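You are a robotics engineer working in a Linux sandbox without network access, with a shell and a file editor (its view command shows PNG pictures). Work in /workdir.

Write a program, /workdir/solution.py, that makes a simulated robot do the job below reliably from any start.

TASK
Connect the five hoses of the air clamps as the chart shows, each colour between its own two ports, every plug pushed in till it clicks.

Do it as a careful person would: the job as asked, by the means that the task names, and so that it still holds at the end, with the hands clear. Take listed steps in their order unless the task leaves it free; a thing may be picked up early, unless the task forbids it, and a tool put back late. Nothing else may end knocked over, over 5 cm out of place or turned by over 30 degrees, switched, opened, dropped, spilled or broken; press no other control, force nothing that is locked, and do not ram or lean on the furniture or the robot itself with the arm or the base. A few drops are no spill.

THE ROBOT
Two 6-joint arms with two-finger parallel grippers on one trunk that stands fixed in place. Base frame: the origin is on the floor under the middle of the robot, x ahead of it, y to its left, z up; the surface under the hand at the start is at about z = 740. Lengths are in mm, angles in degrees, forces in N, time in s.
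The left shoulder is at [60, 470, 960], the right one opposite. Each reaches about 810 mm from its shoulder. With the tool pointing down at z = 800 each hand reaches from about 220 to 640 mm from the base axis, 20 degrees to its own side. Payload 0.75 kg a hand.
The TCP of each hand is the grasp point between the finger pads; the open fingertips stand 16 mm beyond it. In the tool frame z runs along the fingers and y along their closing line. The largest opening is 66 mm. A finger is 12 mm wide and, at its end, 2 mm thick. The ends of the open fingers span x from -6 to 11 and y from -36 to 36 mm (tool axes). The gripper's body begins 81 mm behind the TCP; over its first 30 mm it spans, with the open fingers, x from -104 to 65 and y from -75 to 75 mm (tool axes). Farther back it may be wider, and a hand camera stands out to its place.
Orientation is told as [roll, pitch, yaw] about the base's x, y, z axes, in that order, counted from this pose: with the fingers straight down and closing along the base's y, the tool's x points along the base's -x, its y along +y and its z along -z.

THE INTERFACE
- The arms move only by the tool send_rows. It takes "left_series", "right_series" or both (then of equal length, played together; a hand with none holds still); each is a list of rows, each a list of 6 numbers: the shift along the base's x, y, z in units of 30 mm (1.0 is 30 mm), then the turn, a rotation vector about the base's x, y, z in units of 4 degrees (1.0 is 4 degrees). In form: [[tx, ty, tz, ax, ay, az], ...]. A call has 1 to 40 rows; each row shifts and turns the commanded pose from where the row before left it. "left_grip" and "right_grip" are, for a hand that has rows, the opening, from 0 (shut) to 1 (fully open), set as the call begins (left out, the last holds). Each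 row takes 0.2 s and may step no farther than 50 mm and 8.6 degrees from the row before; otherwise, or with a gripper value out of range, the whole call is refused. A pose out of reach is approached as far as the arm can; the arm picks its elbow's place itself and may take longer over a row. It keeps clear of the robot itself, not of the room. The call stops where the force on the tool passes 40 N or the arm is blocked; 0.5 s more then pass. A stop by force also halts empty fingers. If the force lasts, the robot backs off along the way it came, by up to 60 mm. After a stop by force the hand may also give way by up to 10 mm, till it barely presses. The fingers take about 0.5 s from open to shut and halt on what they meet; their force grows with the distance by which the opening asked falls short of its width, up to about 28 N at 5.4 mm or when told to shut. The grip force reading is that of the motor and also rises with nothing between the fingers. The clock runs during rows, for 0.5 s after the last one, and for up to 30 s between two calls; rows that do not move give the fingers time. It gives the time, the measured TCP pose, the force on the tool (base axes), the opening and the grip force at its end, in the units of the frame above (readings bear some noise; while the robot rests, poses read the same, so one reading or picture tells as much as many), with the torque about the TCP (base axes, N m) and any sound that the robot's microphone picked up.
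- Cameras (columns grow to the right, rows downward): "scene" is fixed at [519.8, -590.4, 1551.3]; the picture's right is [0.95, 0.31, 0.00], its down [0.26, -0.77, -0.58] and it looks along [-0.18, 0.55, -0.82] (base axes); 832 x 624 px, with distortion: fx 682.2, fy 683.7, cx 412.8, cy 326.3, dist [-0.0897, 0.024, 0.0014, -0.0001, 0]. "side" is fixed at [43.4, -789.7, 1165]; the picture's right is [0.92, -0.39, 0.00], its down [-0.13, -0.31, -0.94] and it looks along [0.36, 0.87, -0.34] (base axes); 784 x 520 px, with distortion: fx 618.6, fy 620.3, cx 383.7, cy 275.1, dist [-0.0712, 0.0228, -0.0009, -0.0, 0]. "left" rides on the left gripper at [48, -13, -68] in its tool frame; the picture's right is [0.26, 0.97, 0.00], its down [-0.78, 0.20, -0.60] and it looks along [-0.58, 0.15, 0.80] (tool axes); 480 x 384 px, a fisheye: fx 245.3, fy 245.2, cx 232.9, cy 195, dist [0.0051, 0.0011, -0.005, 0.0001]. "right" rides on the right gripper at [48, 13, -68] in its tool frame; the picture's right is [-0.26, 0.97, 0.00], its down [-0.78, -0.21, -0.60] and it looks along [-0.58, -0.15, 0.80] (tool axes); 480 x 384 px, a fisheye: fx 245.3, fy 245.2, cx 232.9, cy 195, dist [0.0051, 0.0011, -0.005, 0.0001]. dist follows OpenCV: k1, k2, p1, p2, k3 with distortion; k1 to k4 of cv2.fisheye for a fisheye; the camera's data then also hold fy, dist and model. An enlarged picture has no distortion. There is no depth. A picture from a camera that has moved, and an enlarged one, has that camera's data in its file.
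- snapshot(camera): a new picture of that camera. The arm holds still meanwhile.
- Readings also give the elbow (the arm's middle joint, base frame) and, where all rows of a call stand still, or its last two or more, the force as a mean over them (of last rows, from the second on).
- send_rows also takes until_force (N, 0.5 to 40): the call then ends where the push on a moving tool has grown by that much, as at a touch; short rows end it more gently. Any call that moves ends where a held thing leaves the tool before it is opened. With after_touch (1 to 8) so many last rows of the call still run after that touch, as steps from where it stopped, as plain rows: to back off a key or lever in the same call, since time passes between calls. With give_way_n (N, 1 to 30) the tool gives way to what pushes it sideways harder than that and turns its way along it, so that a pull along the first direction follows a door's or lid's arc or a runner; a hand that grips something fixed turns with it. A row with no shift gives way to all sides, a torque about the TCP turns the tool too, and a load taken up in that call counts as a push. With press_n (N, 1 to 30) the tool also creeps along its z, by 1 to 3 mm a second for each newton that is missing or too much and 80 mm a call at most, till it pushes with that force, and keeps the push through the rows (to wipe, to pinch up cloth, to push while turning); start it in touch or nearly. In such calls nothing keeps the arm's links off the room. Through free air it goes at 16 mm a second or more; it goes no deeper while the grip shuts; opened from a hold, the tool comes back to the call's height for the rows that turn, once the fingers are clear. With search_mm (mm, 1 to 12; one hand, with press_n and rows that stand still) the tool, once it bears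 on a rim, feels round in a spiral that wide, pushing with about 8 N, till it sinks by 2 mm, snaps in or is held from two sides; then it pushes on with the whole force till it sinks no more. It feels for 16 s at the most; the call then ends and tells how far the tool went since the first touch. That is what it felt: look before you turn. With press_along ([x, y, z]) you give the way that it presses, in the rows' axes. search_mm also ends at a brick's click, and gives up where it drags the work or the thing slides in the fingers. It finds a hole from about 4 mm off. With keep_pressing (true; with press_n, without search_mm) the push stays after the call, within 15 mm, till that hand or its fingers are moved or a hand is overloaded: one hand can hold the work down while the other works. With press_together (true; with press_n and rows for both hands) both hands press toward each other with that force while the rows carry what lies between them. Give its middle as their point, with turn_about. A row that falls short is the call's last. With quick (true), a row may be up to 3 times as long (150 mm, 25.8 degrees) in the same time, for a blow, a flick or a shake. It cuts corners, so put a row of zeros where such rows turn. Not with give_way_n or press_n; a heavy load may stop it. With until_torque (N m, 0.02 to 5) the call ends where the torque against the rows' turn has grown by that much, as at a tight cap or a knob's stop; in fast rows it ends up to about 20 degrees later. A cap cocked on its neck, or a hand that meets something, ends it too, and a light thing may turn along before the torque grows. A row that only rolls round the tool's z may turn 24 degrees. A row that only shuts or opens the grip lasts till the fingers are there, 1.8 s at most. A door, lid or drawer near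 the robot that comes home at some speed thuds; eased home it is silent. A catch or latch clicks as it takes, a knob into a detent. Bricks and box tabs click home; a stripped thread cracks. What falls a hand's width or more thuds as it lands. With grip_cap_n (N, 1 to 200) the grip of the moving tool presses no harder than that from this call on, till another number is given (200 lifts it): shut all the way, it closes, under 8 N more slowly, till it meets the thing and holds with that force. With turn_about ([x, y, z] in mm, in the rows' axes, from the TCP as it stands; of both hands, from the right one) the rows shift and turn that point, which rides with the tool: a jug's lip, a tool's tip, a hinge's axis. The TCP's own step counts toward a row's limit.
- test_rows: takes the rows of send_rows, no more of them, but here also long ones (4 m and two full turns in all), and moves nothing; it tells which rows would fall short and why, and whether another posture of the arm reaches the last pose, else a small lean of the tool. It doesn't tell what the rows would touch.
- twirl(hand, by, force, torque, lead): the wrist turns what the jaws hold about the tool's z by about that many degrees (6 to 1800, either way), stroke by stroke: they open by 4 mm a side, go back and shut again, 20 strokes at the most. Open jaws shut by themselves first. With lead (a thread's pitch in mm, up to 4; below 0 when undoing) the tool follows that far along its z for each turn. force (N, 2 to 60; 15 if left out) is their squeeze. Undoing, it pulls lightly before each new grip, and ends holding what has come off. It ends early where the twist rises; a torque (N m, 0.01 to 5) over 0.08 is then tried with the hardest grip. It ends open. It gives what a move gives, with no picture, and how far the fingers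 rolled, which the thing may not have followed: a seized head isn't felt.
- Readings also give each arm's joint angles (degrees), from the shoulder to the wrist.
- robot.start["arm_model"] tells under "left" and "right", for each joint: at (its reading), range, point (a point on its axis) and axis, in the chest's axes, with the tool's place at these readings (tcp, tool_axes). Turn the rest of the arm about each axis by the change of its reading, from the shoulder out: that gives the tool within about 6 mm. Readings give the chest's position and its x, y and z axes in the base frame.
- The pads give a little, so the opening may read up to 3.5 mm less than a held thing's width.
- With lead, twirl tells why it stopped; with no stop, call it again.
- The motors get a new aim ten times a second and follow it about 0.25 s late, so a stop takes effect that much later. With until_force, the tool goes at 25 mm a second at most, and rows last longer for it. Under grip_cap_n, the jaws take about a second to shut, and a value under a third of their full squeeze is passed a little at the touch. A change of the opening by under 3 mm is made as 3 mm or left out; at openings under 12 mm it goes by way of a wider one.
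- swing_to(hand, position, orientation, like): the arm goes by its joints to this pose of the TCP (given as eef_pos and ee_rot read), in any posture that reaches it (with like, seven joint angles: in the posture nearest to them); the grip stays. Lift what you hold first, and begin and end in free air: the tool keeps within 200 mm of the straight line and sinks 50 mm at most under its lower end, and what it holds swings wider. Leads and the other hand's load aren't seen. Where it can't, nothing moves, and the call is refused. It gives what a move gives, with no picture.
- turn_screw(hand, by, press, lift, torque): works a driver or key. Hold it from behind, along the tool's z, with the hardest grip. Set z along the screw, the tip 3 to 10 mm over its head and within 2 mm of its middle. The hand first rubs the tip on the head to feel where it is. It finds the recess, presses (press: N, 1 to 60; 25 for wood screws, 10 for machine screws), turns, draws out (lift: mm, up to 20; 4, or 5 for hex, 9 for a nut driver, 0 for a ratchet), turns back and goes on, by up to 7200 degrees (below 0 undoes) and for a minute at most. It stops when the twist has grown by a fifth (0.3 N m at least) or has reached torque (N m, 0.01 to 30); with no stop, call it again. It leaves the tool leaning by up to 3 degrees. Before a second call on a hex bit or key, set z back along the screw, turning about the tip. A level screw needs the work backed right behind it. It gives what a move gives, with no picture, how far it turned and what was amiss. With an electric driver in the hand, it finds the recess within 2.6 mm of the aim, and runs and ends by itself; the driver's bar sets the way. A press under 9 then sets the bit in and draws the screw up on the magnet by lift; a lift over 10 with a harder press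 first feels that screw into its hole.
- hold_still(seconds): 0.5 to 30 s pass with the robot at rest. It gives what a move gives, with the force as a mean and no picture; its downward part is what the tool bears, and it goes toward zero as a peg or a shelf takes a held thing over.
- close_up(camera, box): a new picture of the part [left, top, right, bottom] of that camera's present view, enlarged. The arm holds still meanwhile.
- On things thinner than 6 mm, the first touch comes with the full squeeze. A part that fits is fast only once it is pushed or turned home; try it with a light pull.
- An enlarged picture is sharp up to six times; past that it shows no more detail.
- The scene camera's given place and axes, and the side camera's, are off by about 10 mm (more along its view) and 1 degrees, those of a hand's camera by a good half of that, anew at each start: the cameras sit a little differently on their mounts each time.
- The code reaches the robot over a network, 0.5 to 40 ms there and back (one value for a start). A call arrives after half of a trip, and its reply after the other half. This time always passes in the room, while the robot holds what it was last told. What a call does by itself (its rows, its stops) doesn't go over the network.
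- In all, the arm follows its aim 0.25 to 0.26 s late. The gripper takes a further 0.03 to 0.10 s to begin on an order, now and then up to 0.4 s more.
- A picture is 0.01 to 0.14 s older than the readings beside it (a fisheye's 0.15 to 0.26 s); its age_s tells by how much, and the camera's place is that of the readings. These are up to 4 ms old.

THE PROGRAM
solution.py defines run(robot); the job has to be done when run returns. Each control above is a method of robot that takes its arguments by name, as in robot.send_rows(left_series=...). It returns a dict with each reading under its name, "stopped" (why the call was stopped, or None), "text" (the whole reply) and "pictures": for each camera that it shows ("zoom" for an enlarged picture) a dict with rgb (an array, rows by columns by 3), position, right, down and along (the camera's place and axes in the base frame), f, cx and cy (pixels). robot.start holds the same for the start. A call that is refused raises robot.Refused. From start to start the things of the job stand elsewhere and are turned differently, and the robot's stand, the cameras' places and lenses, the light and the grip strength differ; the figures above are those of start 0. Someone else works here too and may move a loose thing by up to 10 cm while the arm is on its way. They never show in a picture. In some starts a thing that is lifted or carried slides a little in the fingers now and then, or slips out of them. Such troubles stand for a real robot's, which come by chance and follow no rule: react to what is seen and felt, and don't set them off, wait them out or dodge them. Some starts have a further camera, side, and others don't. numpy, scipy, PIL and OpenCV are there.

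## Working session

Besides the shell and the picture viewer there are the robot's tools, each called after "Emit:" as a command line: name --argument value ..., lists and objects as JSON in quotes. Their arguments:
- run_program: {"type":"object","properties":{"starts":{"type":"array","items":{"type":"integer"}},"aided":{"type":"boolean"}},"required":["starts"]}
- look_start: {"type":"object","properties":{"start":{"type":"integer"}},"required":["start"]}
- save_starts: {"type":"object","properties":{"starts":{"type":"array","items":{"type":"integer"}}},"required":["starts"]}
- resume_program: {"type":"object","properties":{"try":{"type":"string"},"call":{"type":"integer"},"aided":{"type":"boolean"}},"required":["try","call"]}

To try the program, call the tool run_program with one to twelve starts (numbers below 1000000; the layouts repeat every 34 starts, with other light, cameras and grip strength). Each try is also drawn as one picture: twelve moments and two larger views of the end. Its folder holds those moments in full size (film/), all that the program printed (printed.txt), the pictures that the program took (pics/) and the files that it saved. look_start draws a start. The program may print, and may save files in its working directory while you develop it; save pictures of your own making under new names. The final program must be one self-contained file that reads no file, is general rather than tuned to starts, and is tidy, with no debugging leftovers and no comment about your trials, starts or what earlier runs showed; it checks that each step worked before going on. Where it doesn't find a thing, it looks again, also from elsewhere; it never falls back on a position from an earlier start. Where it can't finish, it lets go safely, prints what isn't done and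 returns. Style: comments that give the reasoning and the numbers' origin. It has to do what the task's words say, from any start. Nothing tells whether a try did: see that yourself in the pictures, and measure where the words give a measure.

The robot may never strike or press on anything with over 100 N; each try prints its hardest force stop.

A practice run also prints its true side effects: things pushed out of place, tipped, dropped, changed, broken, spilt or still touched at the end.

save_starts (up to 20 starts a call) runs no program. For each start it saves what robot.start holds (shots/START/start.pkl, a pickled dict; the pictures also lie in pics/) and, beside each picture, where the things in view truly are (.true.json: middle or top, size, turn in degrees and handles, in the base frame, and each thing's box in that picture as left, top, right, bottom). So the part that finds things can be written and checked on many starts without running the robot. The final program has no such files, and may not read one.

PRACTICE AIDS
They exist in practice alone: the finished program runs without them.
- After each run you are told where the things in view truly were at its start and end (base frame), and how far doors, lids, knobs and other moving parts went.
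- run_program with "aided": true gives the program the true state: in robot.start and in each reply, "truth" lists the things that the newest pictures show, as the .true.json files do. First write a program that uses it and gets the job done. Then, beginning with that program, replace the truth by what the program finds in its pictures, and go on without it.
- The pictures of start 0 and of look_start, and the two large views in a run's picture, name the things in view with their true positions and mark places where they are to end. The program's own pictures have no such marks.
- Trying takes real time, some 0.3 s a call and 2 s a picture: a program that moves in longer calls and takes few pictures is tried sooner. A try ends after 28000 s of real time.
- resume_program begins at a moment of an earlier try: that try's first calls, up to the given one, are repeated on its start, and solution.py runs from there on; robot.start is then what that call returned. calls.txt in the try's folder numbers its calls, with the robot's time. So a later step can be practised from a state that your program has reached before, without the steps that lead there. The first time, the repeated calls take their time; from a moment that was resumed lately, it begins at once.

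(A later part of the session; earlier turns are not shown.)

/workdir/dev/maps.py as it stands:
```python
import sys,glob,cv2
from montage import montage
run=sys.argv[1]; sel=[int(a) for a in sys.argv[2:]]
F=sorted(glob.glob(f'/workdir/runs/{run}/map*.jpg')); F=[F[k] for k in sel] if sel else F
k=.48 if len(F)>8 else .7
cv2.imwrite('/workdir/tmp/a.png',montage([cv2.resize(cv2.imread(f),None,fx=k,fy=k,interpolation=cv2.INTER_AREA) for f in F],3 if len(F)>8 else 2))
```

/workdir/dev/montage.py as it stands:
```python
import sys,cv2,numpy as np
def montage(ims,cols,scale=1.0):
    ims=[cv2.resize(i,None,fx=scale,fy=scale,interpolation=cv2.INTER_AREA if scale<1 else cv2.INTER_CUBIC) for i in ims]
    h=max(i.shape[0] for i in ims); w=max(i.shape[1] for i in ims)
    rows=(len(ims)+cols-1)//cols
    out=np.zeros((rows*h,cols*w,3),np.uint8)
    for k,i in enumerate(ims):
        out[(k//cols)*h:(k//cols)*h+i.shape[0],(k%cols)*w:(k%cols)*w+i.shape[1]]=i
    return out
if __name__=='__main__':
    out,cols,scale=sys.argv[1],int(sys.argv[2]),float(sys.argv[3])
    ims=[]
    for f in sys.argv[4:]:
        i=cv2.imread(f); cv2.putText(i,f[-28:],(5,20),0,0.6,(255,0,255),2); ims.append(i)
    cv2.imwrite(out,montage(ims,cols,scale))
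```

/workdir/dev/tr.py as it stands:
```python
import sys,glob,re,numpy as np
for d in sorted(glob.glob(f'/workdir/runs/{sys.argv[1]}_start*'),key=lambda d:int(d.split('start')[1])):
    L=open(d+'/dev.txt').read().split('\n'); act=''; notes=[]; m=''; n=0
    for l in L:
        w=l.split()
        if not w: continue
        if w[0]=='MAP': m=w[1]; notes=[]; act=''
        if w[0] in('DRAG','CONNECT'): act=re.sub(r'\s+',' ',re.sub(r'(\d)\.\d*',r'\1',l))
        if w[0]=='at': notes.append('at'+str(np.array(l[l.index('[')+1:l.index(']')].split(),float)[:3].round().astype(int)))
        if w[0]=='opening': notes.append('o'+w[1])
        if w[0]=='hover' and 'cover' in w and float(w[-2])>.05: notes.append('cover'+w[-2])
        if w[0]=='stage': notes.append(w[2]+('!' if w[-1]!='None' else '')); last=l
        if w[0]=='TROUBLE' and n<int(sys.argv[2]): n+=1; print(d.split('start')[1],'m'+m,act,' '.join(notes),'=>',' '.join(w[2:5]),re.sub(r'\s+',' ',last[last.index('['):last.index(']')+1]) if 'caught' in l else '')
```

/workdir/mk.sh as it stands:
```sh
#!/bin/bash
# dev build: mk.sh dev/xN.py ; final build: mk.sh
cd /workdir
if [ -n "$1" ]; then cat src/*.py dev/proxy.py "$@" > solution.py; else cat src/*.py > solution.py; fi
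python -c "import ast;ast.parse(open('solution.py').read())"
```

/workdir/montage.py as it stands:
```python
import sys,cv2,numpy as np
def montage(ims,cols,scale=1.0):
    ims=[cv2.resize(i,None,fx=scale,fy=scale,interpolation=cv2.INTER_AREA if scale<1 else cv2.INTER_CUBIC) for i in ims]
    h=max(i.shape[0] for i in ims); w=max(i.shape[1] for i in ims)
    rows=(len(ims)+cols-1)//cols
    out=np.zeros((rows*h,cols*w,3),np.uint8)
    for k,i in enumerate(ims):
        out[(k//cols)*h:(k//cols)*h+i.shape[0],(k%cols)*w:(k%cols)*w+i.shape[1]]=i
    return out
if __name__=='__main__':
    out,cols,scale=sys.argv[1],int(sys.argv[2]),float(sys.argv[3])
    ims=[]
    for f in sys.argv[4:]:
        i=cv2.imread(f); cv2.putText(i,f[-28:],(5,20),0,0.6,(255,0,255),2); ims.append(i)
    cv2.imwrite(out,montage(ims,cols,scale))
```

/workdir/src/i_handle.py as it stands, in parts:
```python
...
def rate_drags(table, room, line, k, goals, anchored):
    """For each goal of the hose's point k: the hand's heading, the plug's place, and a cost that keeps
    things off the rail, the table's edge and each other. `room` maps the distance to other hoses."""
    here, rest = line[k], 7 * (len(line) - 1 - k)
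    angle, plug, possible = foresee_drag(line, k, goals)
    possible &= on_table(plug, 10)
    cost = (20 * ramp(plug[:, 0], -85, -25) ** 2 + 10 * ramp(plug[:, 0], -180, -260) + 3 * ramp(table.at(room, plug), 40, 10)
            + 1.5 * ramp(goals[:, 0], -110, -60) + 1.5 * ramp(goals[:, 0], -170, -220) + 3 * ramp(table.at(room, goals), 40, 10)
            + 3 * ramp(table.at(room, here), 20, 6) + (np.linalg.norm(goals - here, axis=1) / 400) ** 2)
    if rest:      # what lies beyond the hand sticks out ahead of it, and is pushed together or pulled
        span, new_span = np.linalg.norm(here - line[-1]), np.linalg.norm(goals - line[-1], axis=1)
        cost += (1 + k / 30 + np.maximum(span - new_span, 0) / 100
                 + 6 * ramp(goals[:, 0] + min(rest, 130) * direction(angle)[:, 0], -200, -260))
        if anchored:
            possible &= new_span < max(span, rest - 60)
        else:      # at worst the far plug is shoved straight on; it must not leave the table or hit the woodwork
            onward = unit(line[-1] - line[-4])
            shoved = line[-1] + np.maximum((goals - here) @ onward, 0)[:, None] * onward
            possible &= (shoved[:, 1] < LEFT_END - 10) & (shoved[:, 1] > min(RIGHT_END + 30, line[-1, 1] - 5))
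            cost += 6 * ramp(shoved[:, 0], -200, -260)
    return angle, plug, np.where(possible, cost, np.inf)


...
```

View /workdir/runs/022_start5/film.png

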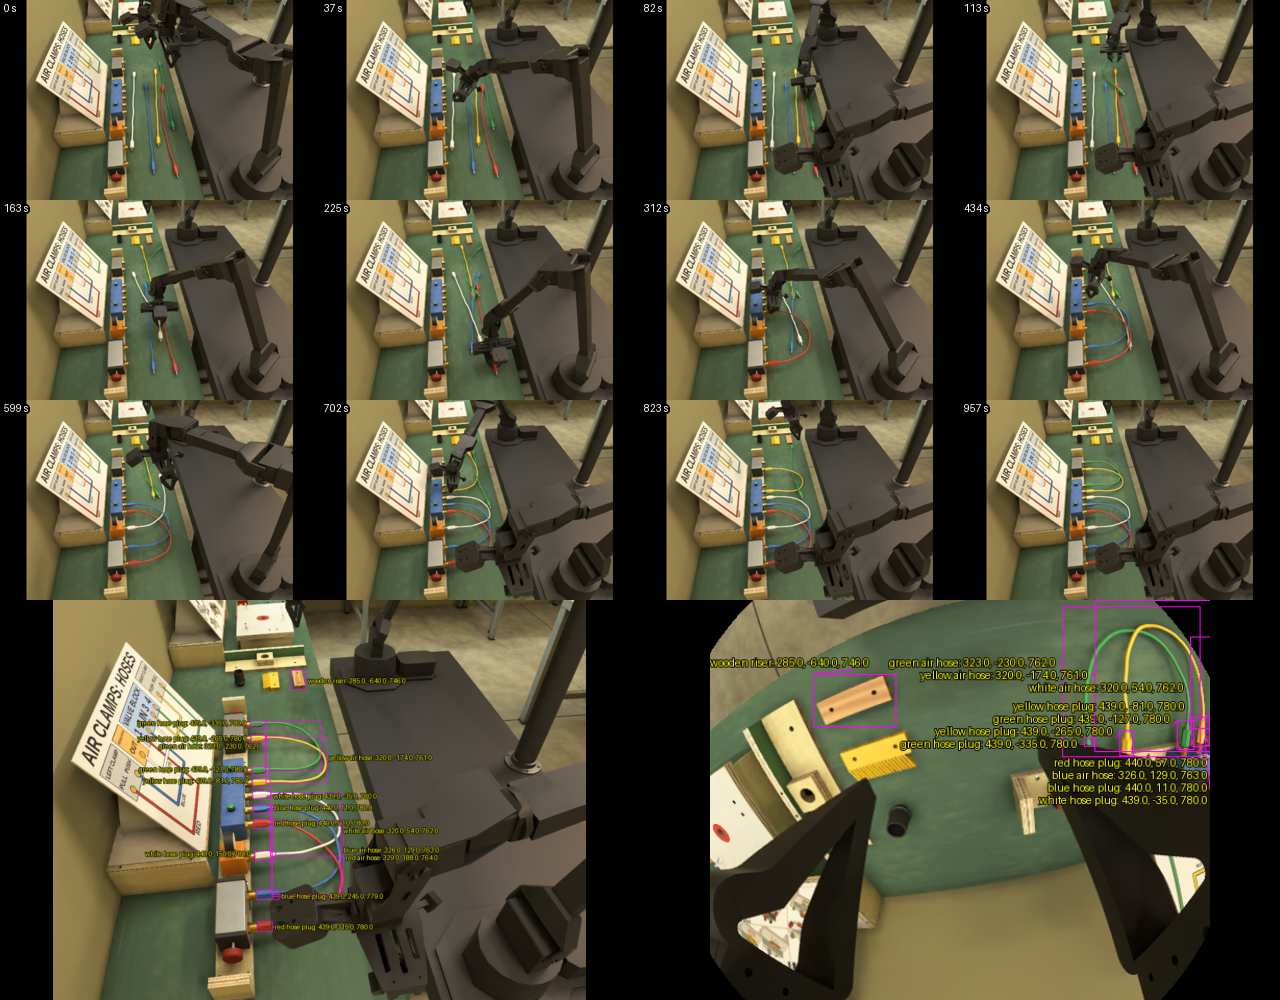

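```bash
cd /workdir && python dev/tr.py 022 1 | cut -c1-220 | head -50; grep -h -B9 -A12 "RESULT.*force 2[26] clicked False\|RESULT.*force 18 clicked False" runs/022_start{3,5}/dev.txt | cut -c1-200 | head -70
```

```text
5 m12 CONNECT white 185 left [-165 265] 90 pitch 20 lean 0 cost 0  => white plug is 
13 m12 CONNECT white 185 left [-151 266] 61 pitch 20 lean 0 cost 1  => white plug is 
16 m8 CONNECT red 92 left [-151 -39] -99 pitch 20 lean 0 cost 1 cover0.23 at[ 2 -4 13] o9.0 => fingers missed the 
   push 0 [2.54 0.23 0.72] F[-10.4 -13.2   2.1] M[ 0.08 -0.11 -0.05] o15.6
   push 0 [3.54 0.61 0.86] F[-15.3 -16.9   4.2] M[ 0.11 -0.11 -0.07] o15.6
   push 4 [4.68 0.94 0.83] F[-16.2 -13.3   3.4] M[-0.18  0.05 -0.21] o15.6
   push 8 [7.48 1.26 0.58] F[-9.   0.4  1.8] M[-0.17  0.29 -0.15] o15.6
   push 8 [7.91 1.45 0.61] F[-21.9 -14.    3.9] M[ 0.05  0.1  -0.14] o15.6
   push 12 [9.12 1.63 0.29] F[-18.8  -6.9   2.5] M[-0.26  0.22 -0.22] o15.6
   push 16 [10.46  2.49 -0.1 ] F[-34.1 -20.5   2.1] M[0.2  0.13 0.05] o15.3
   push 18 [10.14  0.74 -0.12] F[-3.3 -5.2  0.3] M[ 0.02 -0.12 -0.01] o15.3 ## stops so far: 1, the hardest at 40 N ## stopped in row 3 (right hand): the force on the tool passed its limit at 40 N (th
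   shove [13.68  0.86  2.24] F[ -8.7 -12.1   1.6] M[ 0.06 -0.17 -0.04] o13.8 ## stops so far: 2, the hardest at 40 N ## stopped in row 4 (right hand): the force on the tool passed its limit at 40 N (t
   RESULT right [0 0 0] force 18 clicked False
GAPS right {0: np.float64(2.5)}
AGAIN 0 right 0
   at [-0.48  0.21  1.44  0.41 -0.04  0.07]
   opening 14.0
   push 0 [11.23  0.67  0.85] F[-15.2 -16.6   4.6] M[ 0.13 -0.2  -0.1 ] o13.8 ## stops so far: 2, the hardest at 40 N
   push 4 [11.21  1.08  0.71] F[-12.8  -5.5   4.3] M[-0.02  0.16 -0.18] o13.8 ## stops so far: 2, the hardest at 40 N
   push 8 [11.22  1.41  0.63] F[-11.7  -3.1   4.7] M[-0.23  0.32 -0.18] o13.8 ## stops so far: 2, the hardest at 40 N
   push 12 [11.96  1.68  0.37] F[-14.6  -0.7   4.1] M[-0.27  0.48 -0.24] o13.8 ## stops so far: 2, the hardest at 40 N
   push 16 [13.52  2.14  0.31] F[-20.1  -2.1   1.7] M[-0.17  0.47 -0.21] o13.8 ## heard: snap ## stops so far: 2, the hardest at 40 N
   RESULT right [0 0 0] force 16 clicked True
GAPS right {0: np.float64(0.0)}
MAP 15 yellow 0 [[-111.0, -22.0], [15.0, -442.0]] calls 414
--
   push 8 [ 6.65 -0.08  0.24] F[-8.6 -0.3  0.7] M[-0.23  0.23 -0.02] o15.4
   push 8 [ 8.17 -0.32  0.14] F[-14.1  -7.5   1.5] M[-0.18  0.03 -0.01] o15.4
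   push 8 [ 8.17 -0.32  0.14] F[-18.6 -14.4   2.4] M[ 0.04 -0.12  0.07] o15.4
   push 12 [ 8.35 -0.2  -0.17] F[-20.9 -10.9   2.8] M[-0.01  0.01 -0.05] o15.4
   push 16 [ 8.55 -0.06 -0.27] F[-21.2  -6.4   1.2] M[-0.05  0.45 -0.25] o15.4
   push 18 [ 8.96  0.15 -0.41] F[-19.3   0.1   0.8] M[-0.12  0.53 -0.19] o15.4
   push 20 [ 9.27  0.2  -0.51] F[-28.8 -14.3   0.3] M[ 0.13  0.16 -0.13] o15.4
   push 22 [ 8.87 -0.19 -0.31] F[-4.1 -6.  -0.1] M[0.08 0.05 0.  ] o15.4 ## stops so far: 1 ## stopped in row 1 (right hand): the arm was blocked; the commanded pose is now the measured one
   shove [12.74 -0.51  1.7 ] F[-4.8 -7.1 -0.4] M[ 0.09 -0.09  0.07] o13.9 ## stops so far: 2, the hardest at 40 N ## stopped in row 4 (right hand): the force on the tool passed its limit at 40 N (the 
   RESULT right [ 0 46  0] force 22 clicked False
GAPS right {46: np.float64(4.0)}
GAPS left {46: np.float64(4.0)}
AGAIN 46 left 0
   at [ 0.14  1.19 -0.93  0.38 -0.16 -0.17]
   opening 14.1
   push 0 [10.16  0.65 -1.26] F[-11.5  14.9   2.7] M[-0.1  -0.16  0.08] o13.9 ## stops so far: 2, the hardest at 40 N
   push 4 [10.25  0.26 -1.51] F[-14.4  12.    2.7] M[ 0.   -0.08  0.09] o13.9 ## stops so far: 2, the hardest at 40 N
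   push 8 [10.15 -0.04 -1.51] F[-13.8   5.6   3.8] M[0.2  0.23 0.22] o13.9 ## stops so far: 2, the hardest at 40 N
   push 12 [10.35 -0.48 -1.6 ] F[-20.    6.2   3.4] M[0.15 0.04 0.19] o13.9 ## stops so far: 2, the hardest at 40 N
   push 16 [11.06 -0.91 -1.63] F[-23.2   9.5   2.4] M[-0.07  0.35  0.21] o13.9 ## stops so far: 2, the hardest at 40 N
   push 18 [14.51 -0.88 -1.72] F[-20.1   3.6  -1.2] M[0.04 0.52 0.16] o13.9 ## heard: snap ## stops so far: 2, the hardest at 40 N
   RESULT left [ 0 46  0] force 18 clicked True
--
   push 8 [ 7.79 -0.18  0.32] F[-17.6 -10.1   2. ] M[-0.1   0.04 -0.11] o15.8 ## stops so far: 2, the hardest at 40 N
   push 8 [7.88 0.03 0.19] F[-21.6 -13.2   2.9] M[ 0.14 -0.21 -0.07] o15.8 ## stops so far: 2, the hardest at 40 N
   push 12 [8.08 0.07 0.09] F[-22.6  -8.2   3.9] M[-0.12  0.14 -0.15] o15.8 ## stops so far: 2, the hardest at 40 N
   push 16 [8.7  0.35 0.11] F[-27.4 -11.3   3.8] M[-0.05  0.36 -0.23] o15.8 ## stops so far: 2, the hardest at 40 N
   push 18 [ 9.81  0.29 -0.33] F[-24.7  -5.6   2.6] M[-0.26  0.25 -0.29] o15.8 ## stops so far: 2, the hardest at 40 N
   push 20 [10.1   0.44 -0.43] F[-28.8  -6.9   3.2] M[-0.26  0.39 -0.23] o15.8 ## stops so far: 2, the hardest at 40 N
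   push 22 [10.31  0.22 -0.33] F[-30.3  -8.6   2.4] M[-0.18  0.52 -0.18] o15.8 ## stops so far: 2, the hardest at 40 N
   push 24 [11.03  0.4  -0.21] F[-30.9  -8.5   2.1] M[-0.07  0.56 -0.12] o15.8 ## stops so far: 2, the hardest at 40 N
   shove [14.78 -0.31  0.43] F[-1.2 -3.  -3.3] M[ 0.19 -0.24  0.14] o15.8 ## stops so far: 3, the hardest at 40 N ## stopped in row 2 (right hand): the arm was blocked; the commanded pose is now the m
   RESULT right [  0 -46   0] force 26 clicked False
GAPS right {-46: np.float64(2.5)}
AGAIN -46 right 0
   at [-0.86  0.03 -0.39  0.14 -0.14  0.01]
   opening 16.1
   push 0 [10.47 -0.21 -0.95] F[-10.9 -11.8   3.5] M[ 0.12 -0.2  -0.02] o15.8 ## stops so far: 3, the hardest at 40 N
   push 4 [10.56 -0.03 -1.11] F[-11.2  -4.6   3.2] M[-0.2   0.09 -0.22] o15.8 ## stops so far: 3, the hardest at 40 N
   push 8 [10.66  0.07 -1.11] F[-18.7  -9.8   2.6] M[ 0.17 -0.1   0.  ] o15.8 ## stops so far: 3, the hardest at 40 N
   push 12 [10.85  0.75 -1.45] F[-15.2  -1.6   3.9] M[-0.2   0.32 -0.29] o15.8 ## heard: snap ## stops so far: 3, the hardest at 40 N
   RESULT right [  0 -46   0] force 16 clicked True
GAPS right {-46: np.float64(0.0)}
MAP 18 yellow 1 [None, [-146.0, -433.0]] calls 506
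CONNECT yellow -230 right [-150.13 -415.7 ] -77 pitch 20 lean 0 cost 0.5
```

```bash
cd /workdir && grep -n "MAP" runs/022_start5/dev.txt | cut -c1-120 | sed -n 1,22p; python dev/maps.py 022_start5 3 4 5 6 11 12 13 14
```

```text
2:MAP 0 green 0 [[-197.0, 185.0], [-201.0, -316.0]] calls 42
12:MAP 1 green 0 [[-183.0, -33.0], [-233.0, -475.0]] calls 64
13:MAP 2 yellow 0 [[-120.0, 260.0], [-169.0, -241.0]] calls 64
24:MAP 3 yellow 0 [[-133.0, -18.0], [-107.0, -527.0]] calls 89
25:MAP 4 white 0 [[-9.0, 264.0], [-44.0, -237.0]] calls 89
34:MAP 5 white 0 [[-132.0, 255.0], [-38.0, -236.0]] calls 112
35:MAP 6 blue 0 [[-87.0, 374.0], [-100.0, -128.0]] calls 112
44:MAP 7 blue 0 [[-88.0, 287.0], [-185.0, -205.0]] calls 133
45:MAP 8 red 0 [[-168.0, 395.0], [-163.0, -108.0]] calls 133
70:MAP 9 red 1 [None, [-185.0, -29.0]] calls 174
93:MAP 10 blue 0 [[-90.0, 286.0], [-184.0, -205.0]] calls 213
113:MAP 11 blue 1 [None, [-142.0, -134.0]] calls 249
153:MAP 12 white 0 [[-166.0, 283.0], [-54.0, -202.0]] calls 318
156:MAP 13 white 0 [[-166.0, 284.0], [-53.0, -202.0]] calls 331
159:MAP 14 white 0 [[-166.0, 284.0], [-53.0, -203.0]] calls 344
168:MAP 15 white 0 [[-197.0, 195.0], [-171.0, -297.0]] calls 367
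190:MAP 16 white 1 [None, [-188.0, -194.0]] calls 403
212:MAP 17 yellow 0 [[-132.0, -20.0], [-106.0, -527.0]] calls 441
249:MAP 18 yellow 1 [None, [-146.0, -433.0]] calls 506
272:MAP 19 green 0 [[-201.0, 55.0], [-173.0, -446.0]] calls 545
281:MAP 20 green 0 [[-173.0, -13.0], [-178.0, -518.0]] calls 568
303:MAP 21 green 1 [None, [-171.0, -468.0]] calls 606
```

View /workdir/tmp/a.png

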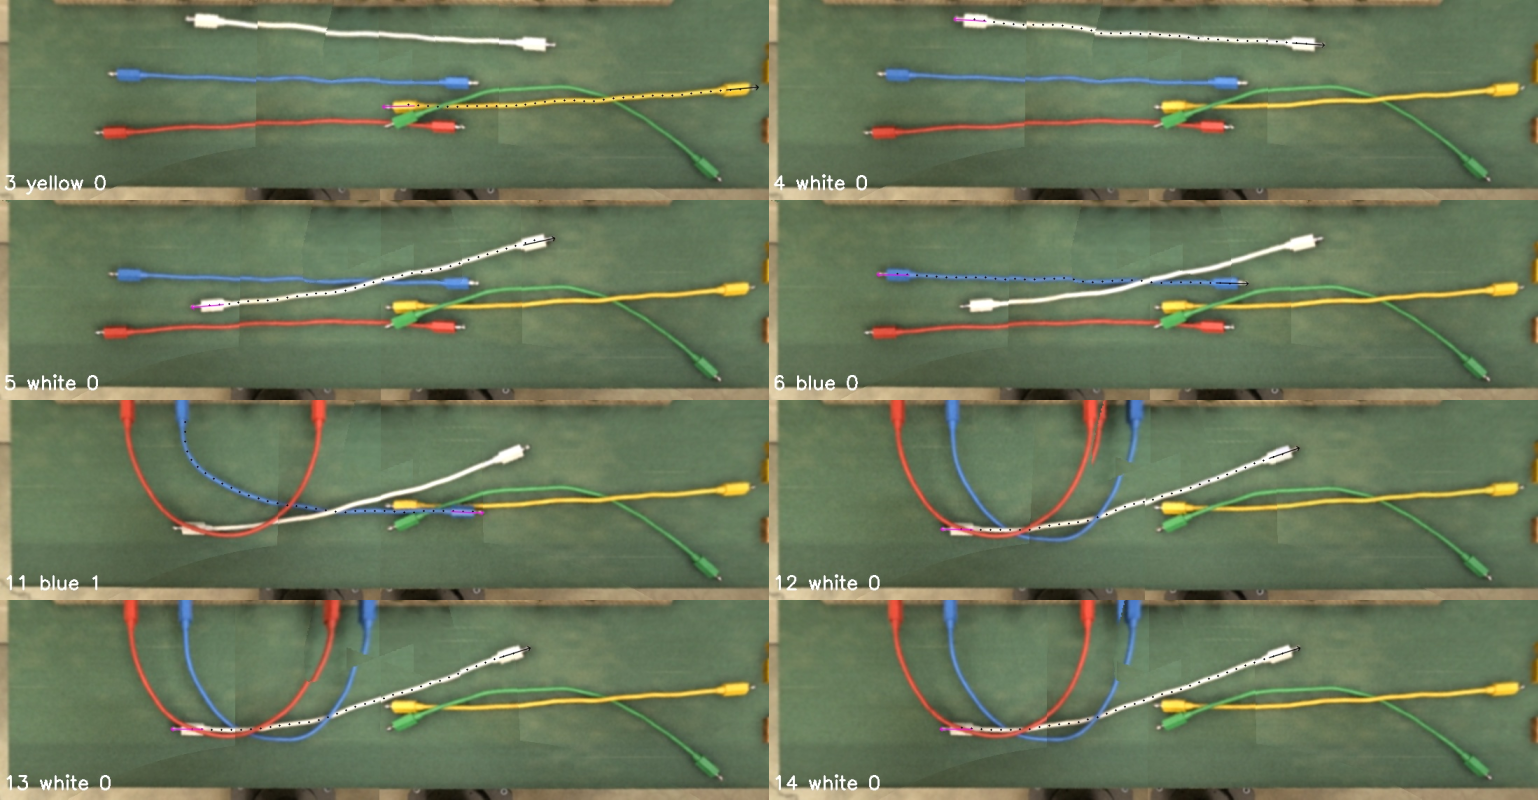

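```bash
cd /workdir && sed -n 2,12p runs/022_start5/dev.txt | cut -c1-200; grep -h DRAG runs/022_start*/dev.txt | cut -c1-150; python dev/maps.py 022_start16 3 4 5 6 7 8 9 10
```

```text
MAP 0 green 0 [[-197.0, 185.0], [-201.0, -316.0]] calls 42
DRAG green 0 right hose [-200.46   -3.39] -> [-105. -207.] lean 0 0 cost 10.6
   hover hose 1.0 0.83
   at [-0.95 -0.67  1.38 -0.    0.1  -0.01]
   opening 5.5
   stage lag 4.5 [ 0.  -1.1 -5.4] 5.5 None
   stage lag 1.8 [ 4.9  6.3 -5. ] 5.5 None
   stage lag 1.4 [ 5.8  5.5 -4.2] 5.5 None
   stage lag 1.4 [ 6.1  5.1 -5.3] 5.5 None
   stage lag 0.8 [-4.9 -2.7  4. ] 5.5 None
MAP 1 green 0 [[-183.0, -33.0], [-233.0, -475.0]] calls 64
DRAG green 0 right plug [-152.54 -221.4 ] -> [-105. -507.] lean 0 0 cost 5.2
DRAG yellow 0 right plug [-125.27 -147.32] -> [-165. -507.] lean 0 0 cost 4.4
DRAG white 0 right hose [-37.19 125.76] -> [-135.  117.] lean -15 15 cost 2.9
DRAG blue 0 left hose [-75.14 332.5 ] -> [-165.  261.] lean 0 0 cost 2.0
DRAG white 0 right plug [ -53.77 -174.27] -> [ -90. -243.] lean 0 0 cost 3.8
DRAG green 0 right plug [-224.12 -224.08] -> [-120. -495.] lean 0 0 cost 9.4
DRAG yellow 0 right plug [ -71.2 -302.1] -> [-180. -507.] lean 0 0 cost 3.9
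DRAG white 0 left hose [-27.54 125.74] -> [-165.  141.] lean -15 15 cost 2.5
DRAG green 0 right plug [-205.23 -347.35] -> [-120. -495.] lean 0 0 cost 9.1
DRAG yellow 0 right hose [-25.54  43.06] -> [-150. -135.] lean -15 15 cost 7.1
DRAG white 0 right plug [-100.89 -206.7 ] -> [-180. -459.] lean 0 0 cost 4.1
DRAG blue 0 right plug [-184.48  -50.92] -> [ -90. -279.] lean -15 15 cost 3.9
DRAG white 0 right hose [-98.31 -78.81] -> [-120.   93.] lean 0 0 cost 4.3
DRAG green 0 right hose [-200.46   -3.39] -> [-105. -207.] lean 0 0 cost 10.6
DRAG yellow 0 right plug [-166.63 -223.49] -> [-105. -507.] lean 0 0 cost 4.1
DRAG white 0 left hose [-14.81 200.1 ] -> [-135.  189.] lean -25 25 cost 8.3
DRAG blue 0 right plug [ -99.47 -109.75] -> [-180. -183.] lean 0 0 cost 1.7
DRAG white 0 right plug [ -58.55 -185.63] -> [-165. -279.] lean 0 0 cost 3.9
DRAG green 0 right hose [-194.52  -63.96] -> [-150. -135.] lean 0 0 cost 6.4
DRAG green 0 right plug [-151.91 -399.87] -> [-135. -507.] lean 0 0 cost 4.6
DRAG yellow 0 right plug [ -57.59 -301.29] -> [-195. -507.] lean 0 0 cost 8.0
DRAG yellow 0 right hose [ -42.93 -136.98] -> [-135. -111.] lean 0 0 cost 8.6
DRAG white 0 left hose [-21.17 203.05] -> [-120.  189.] lean -25 25 cost 6.5
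DRAG blue 0 right plug [ -79.26 -119.6 ] -> [-105. -255.] lean 0 0 cost 2.2
DRAG green 0 right plug [-194.3  -374.32] -> [-120. -495.] lean 0 0 cost 7.8
DRAG yellow 0 right hose [-37.2 -56.3] -> [-150. -243.] lean 15 -15 cost 12.3
DRAG white 0 left hose [-19.99 204.7 ] -> [-105.  189.] lean -25 25 cost 6.4
DRAG blue 0 left hose [-37.53 305.14] -> [-180.  237.] lean 0 0 cost 5.4
DRAG yellow 0 right plug [ -91.82 -396.  ] -> [-180. -507.] lean 0 0 cost 1.0
```

View /workdir/tmp/a.png

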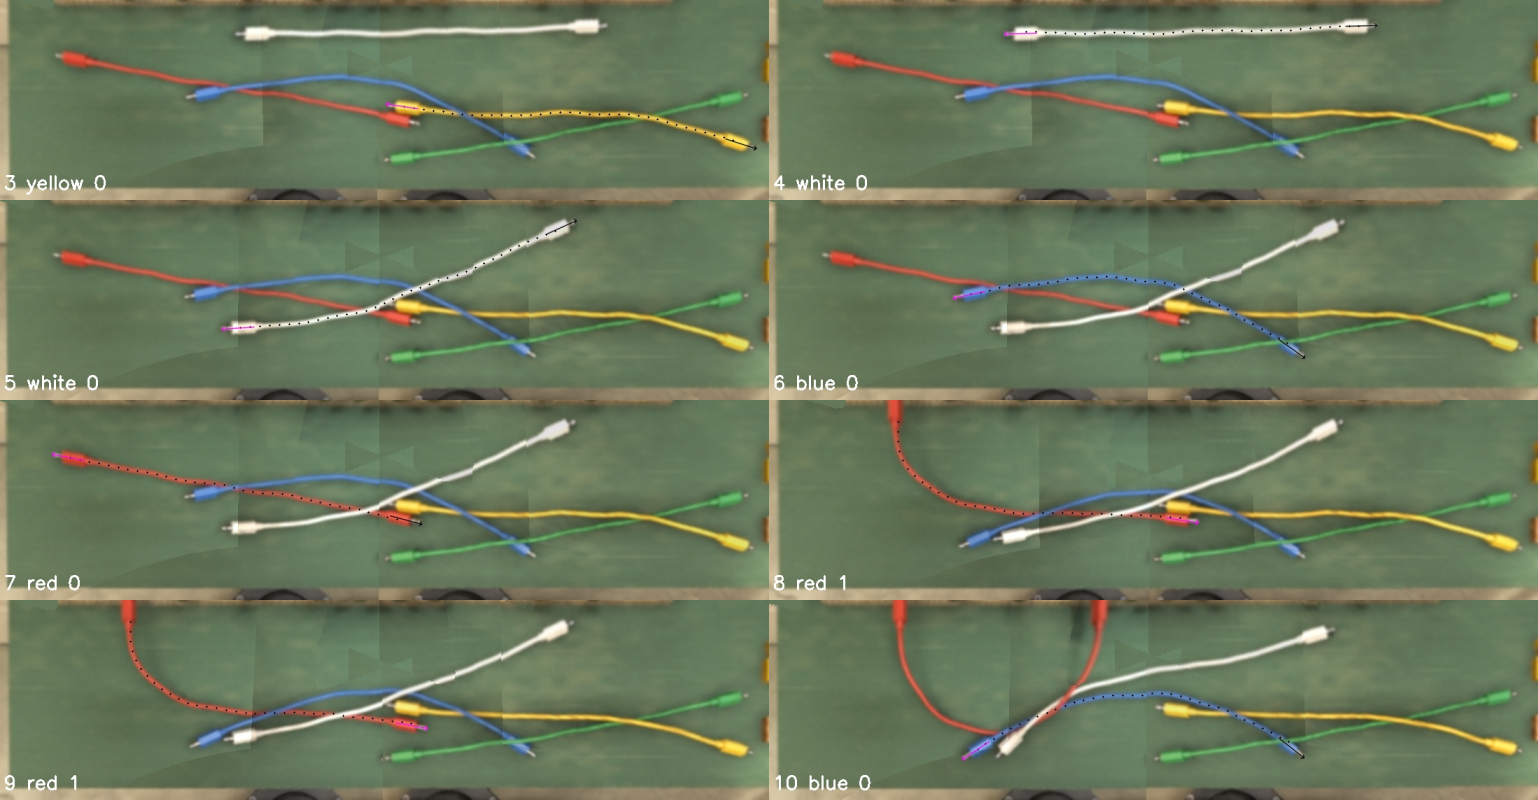

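```bash
cd /workdir && sed -i 's|np.maximum(span - new_span, 0) / 100|np.maximum(span - new_span, 0) / 50|' src/i_handle.py && sed -i 's|^HOME = 3.5 .*|HOME = 3.5                # a plug that is home measures up to 2.5 mm short; outside the latch it stands 4 mm short|' src/f_plug.py && ./mk.sh dev/x9.py && cp solution.py tmp/v023.py
```

```text
(no output)
```

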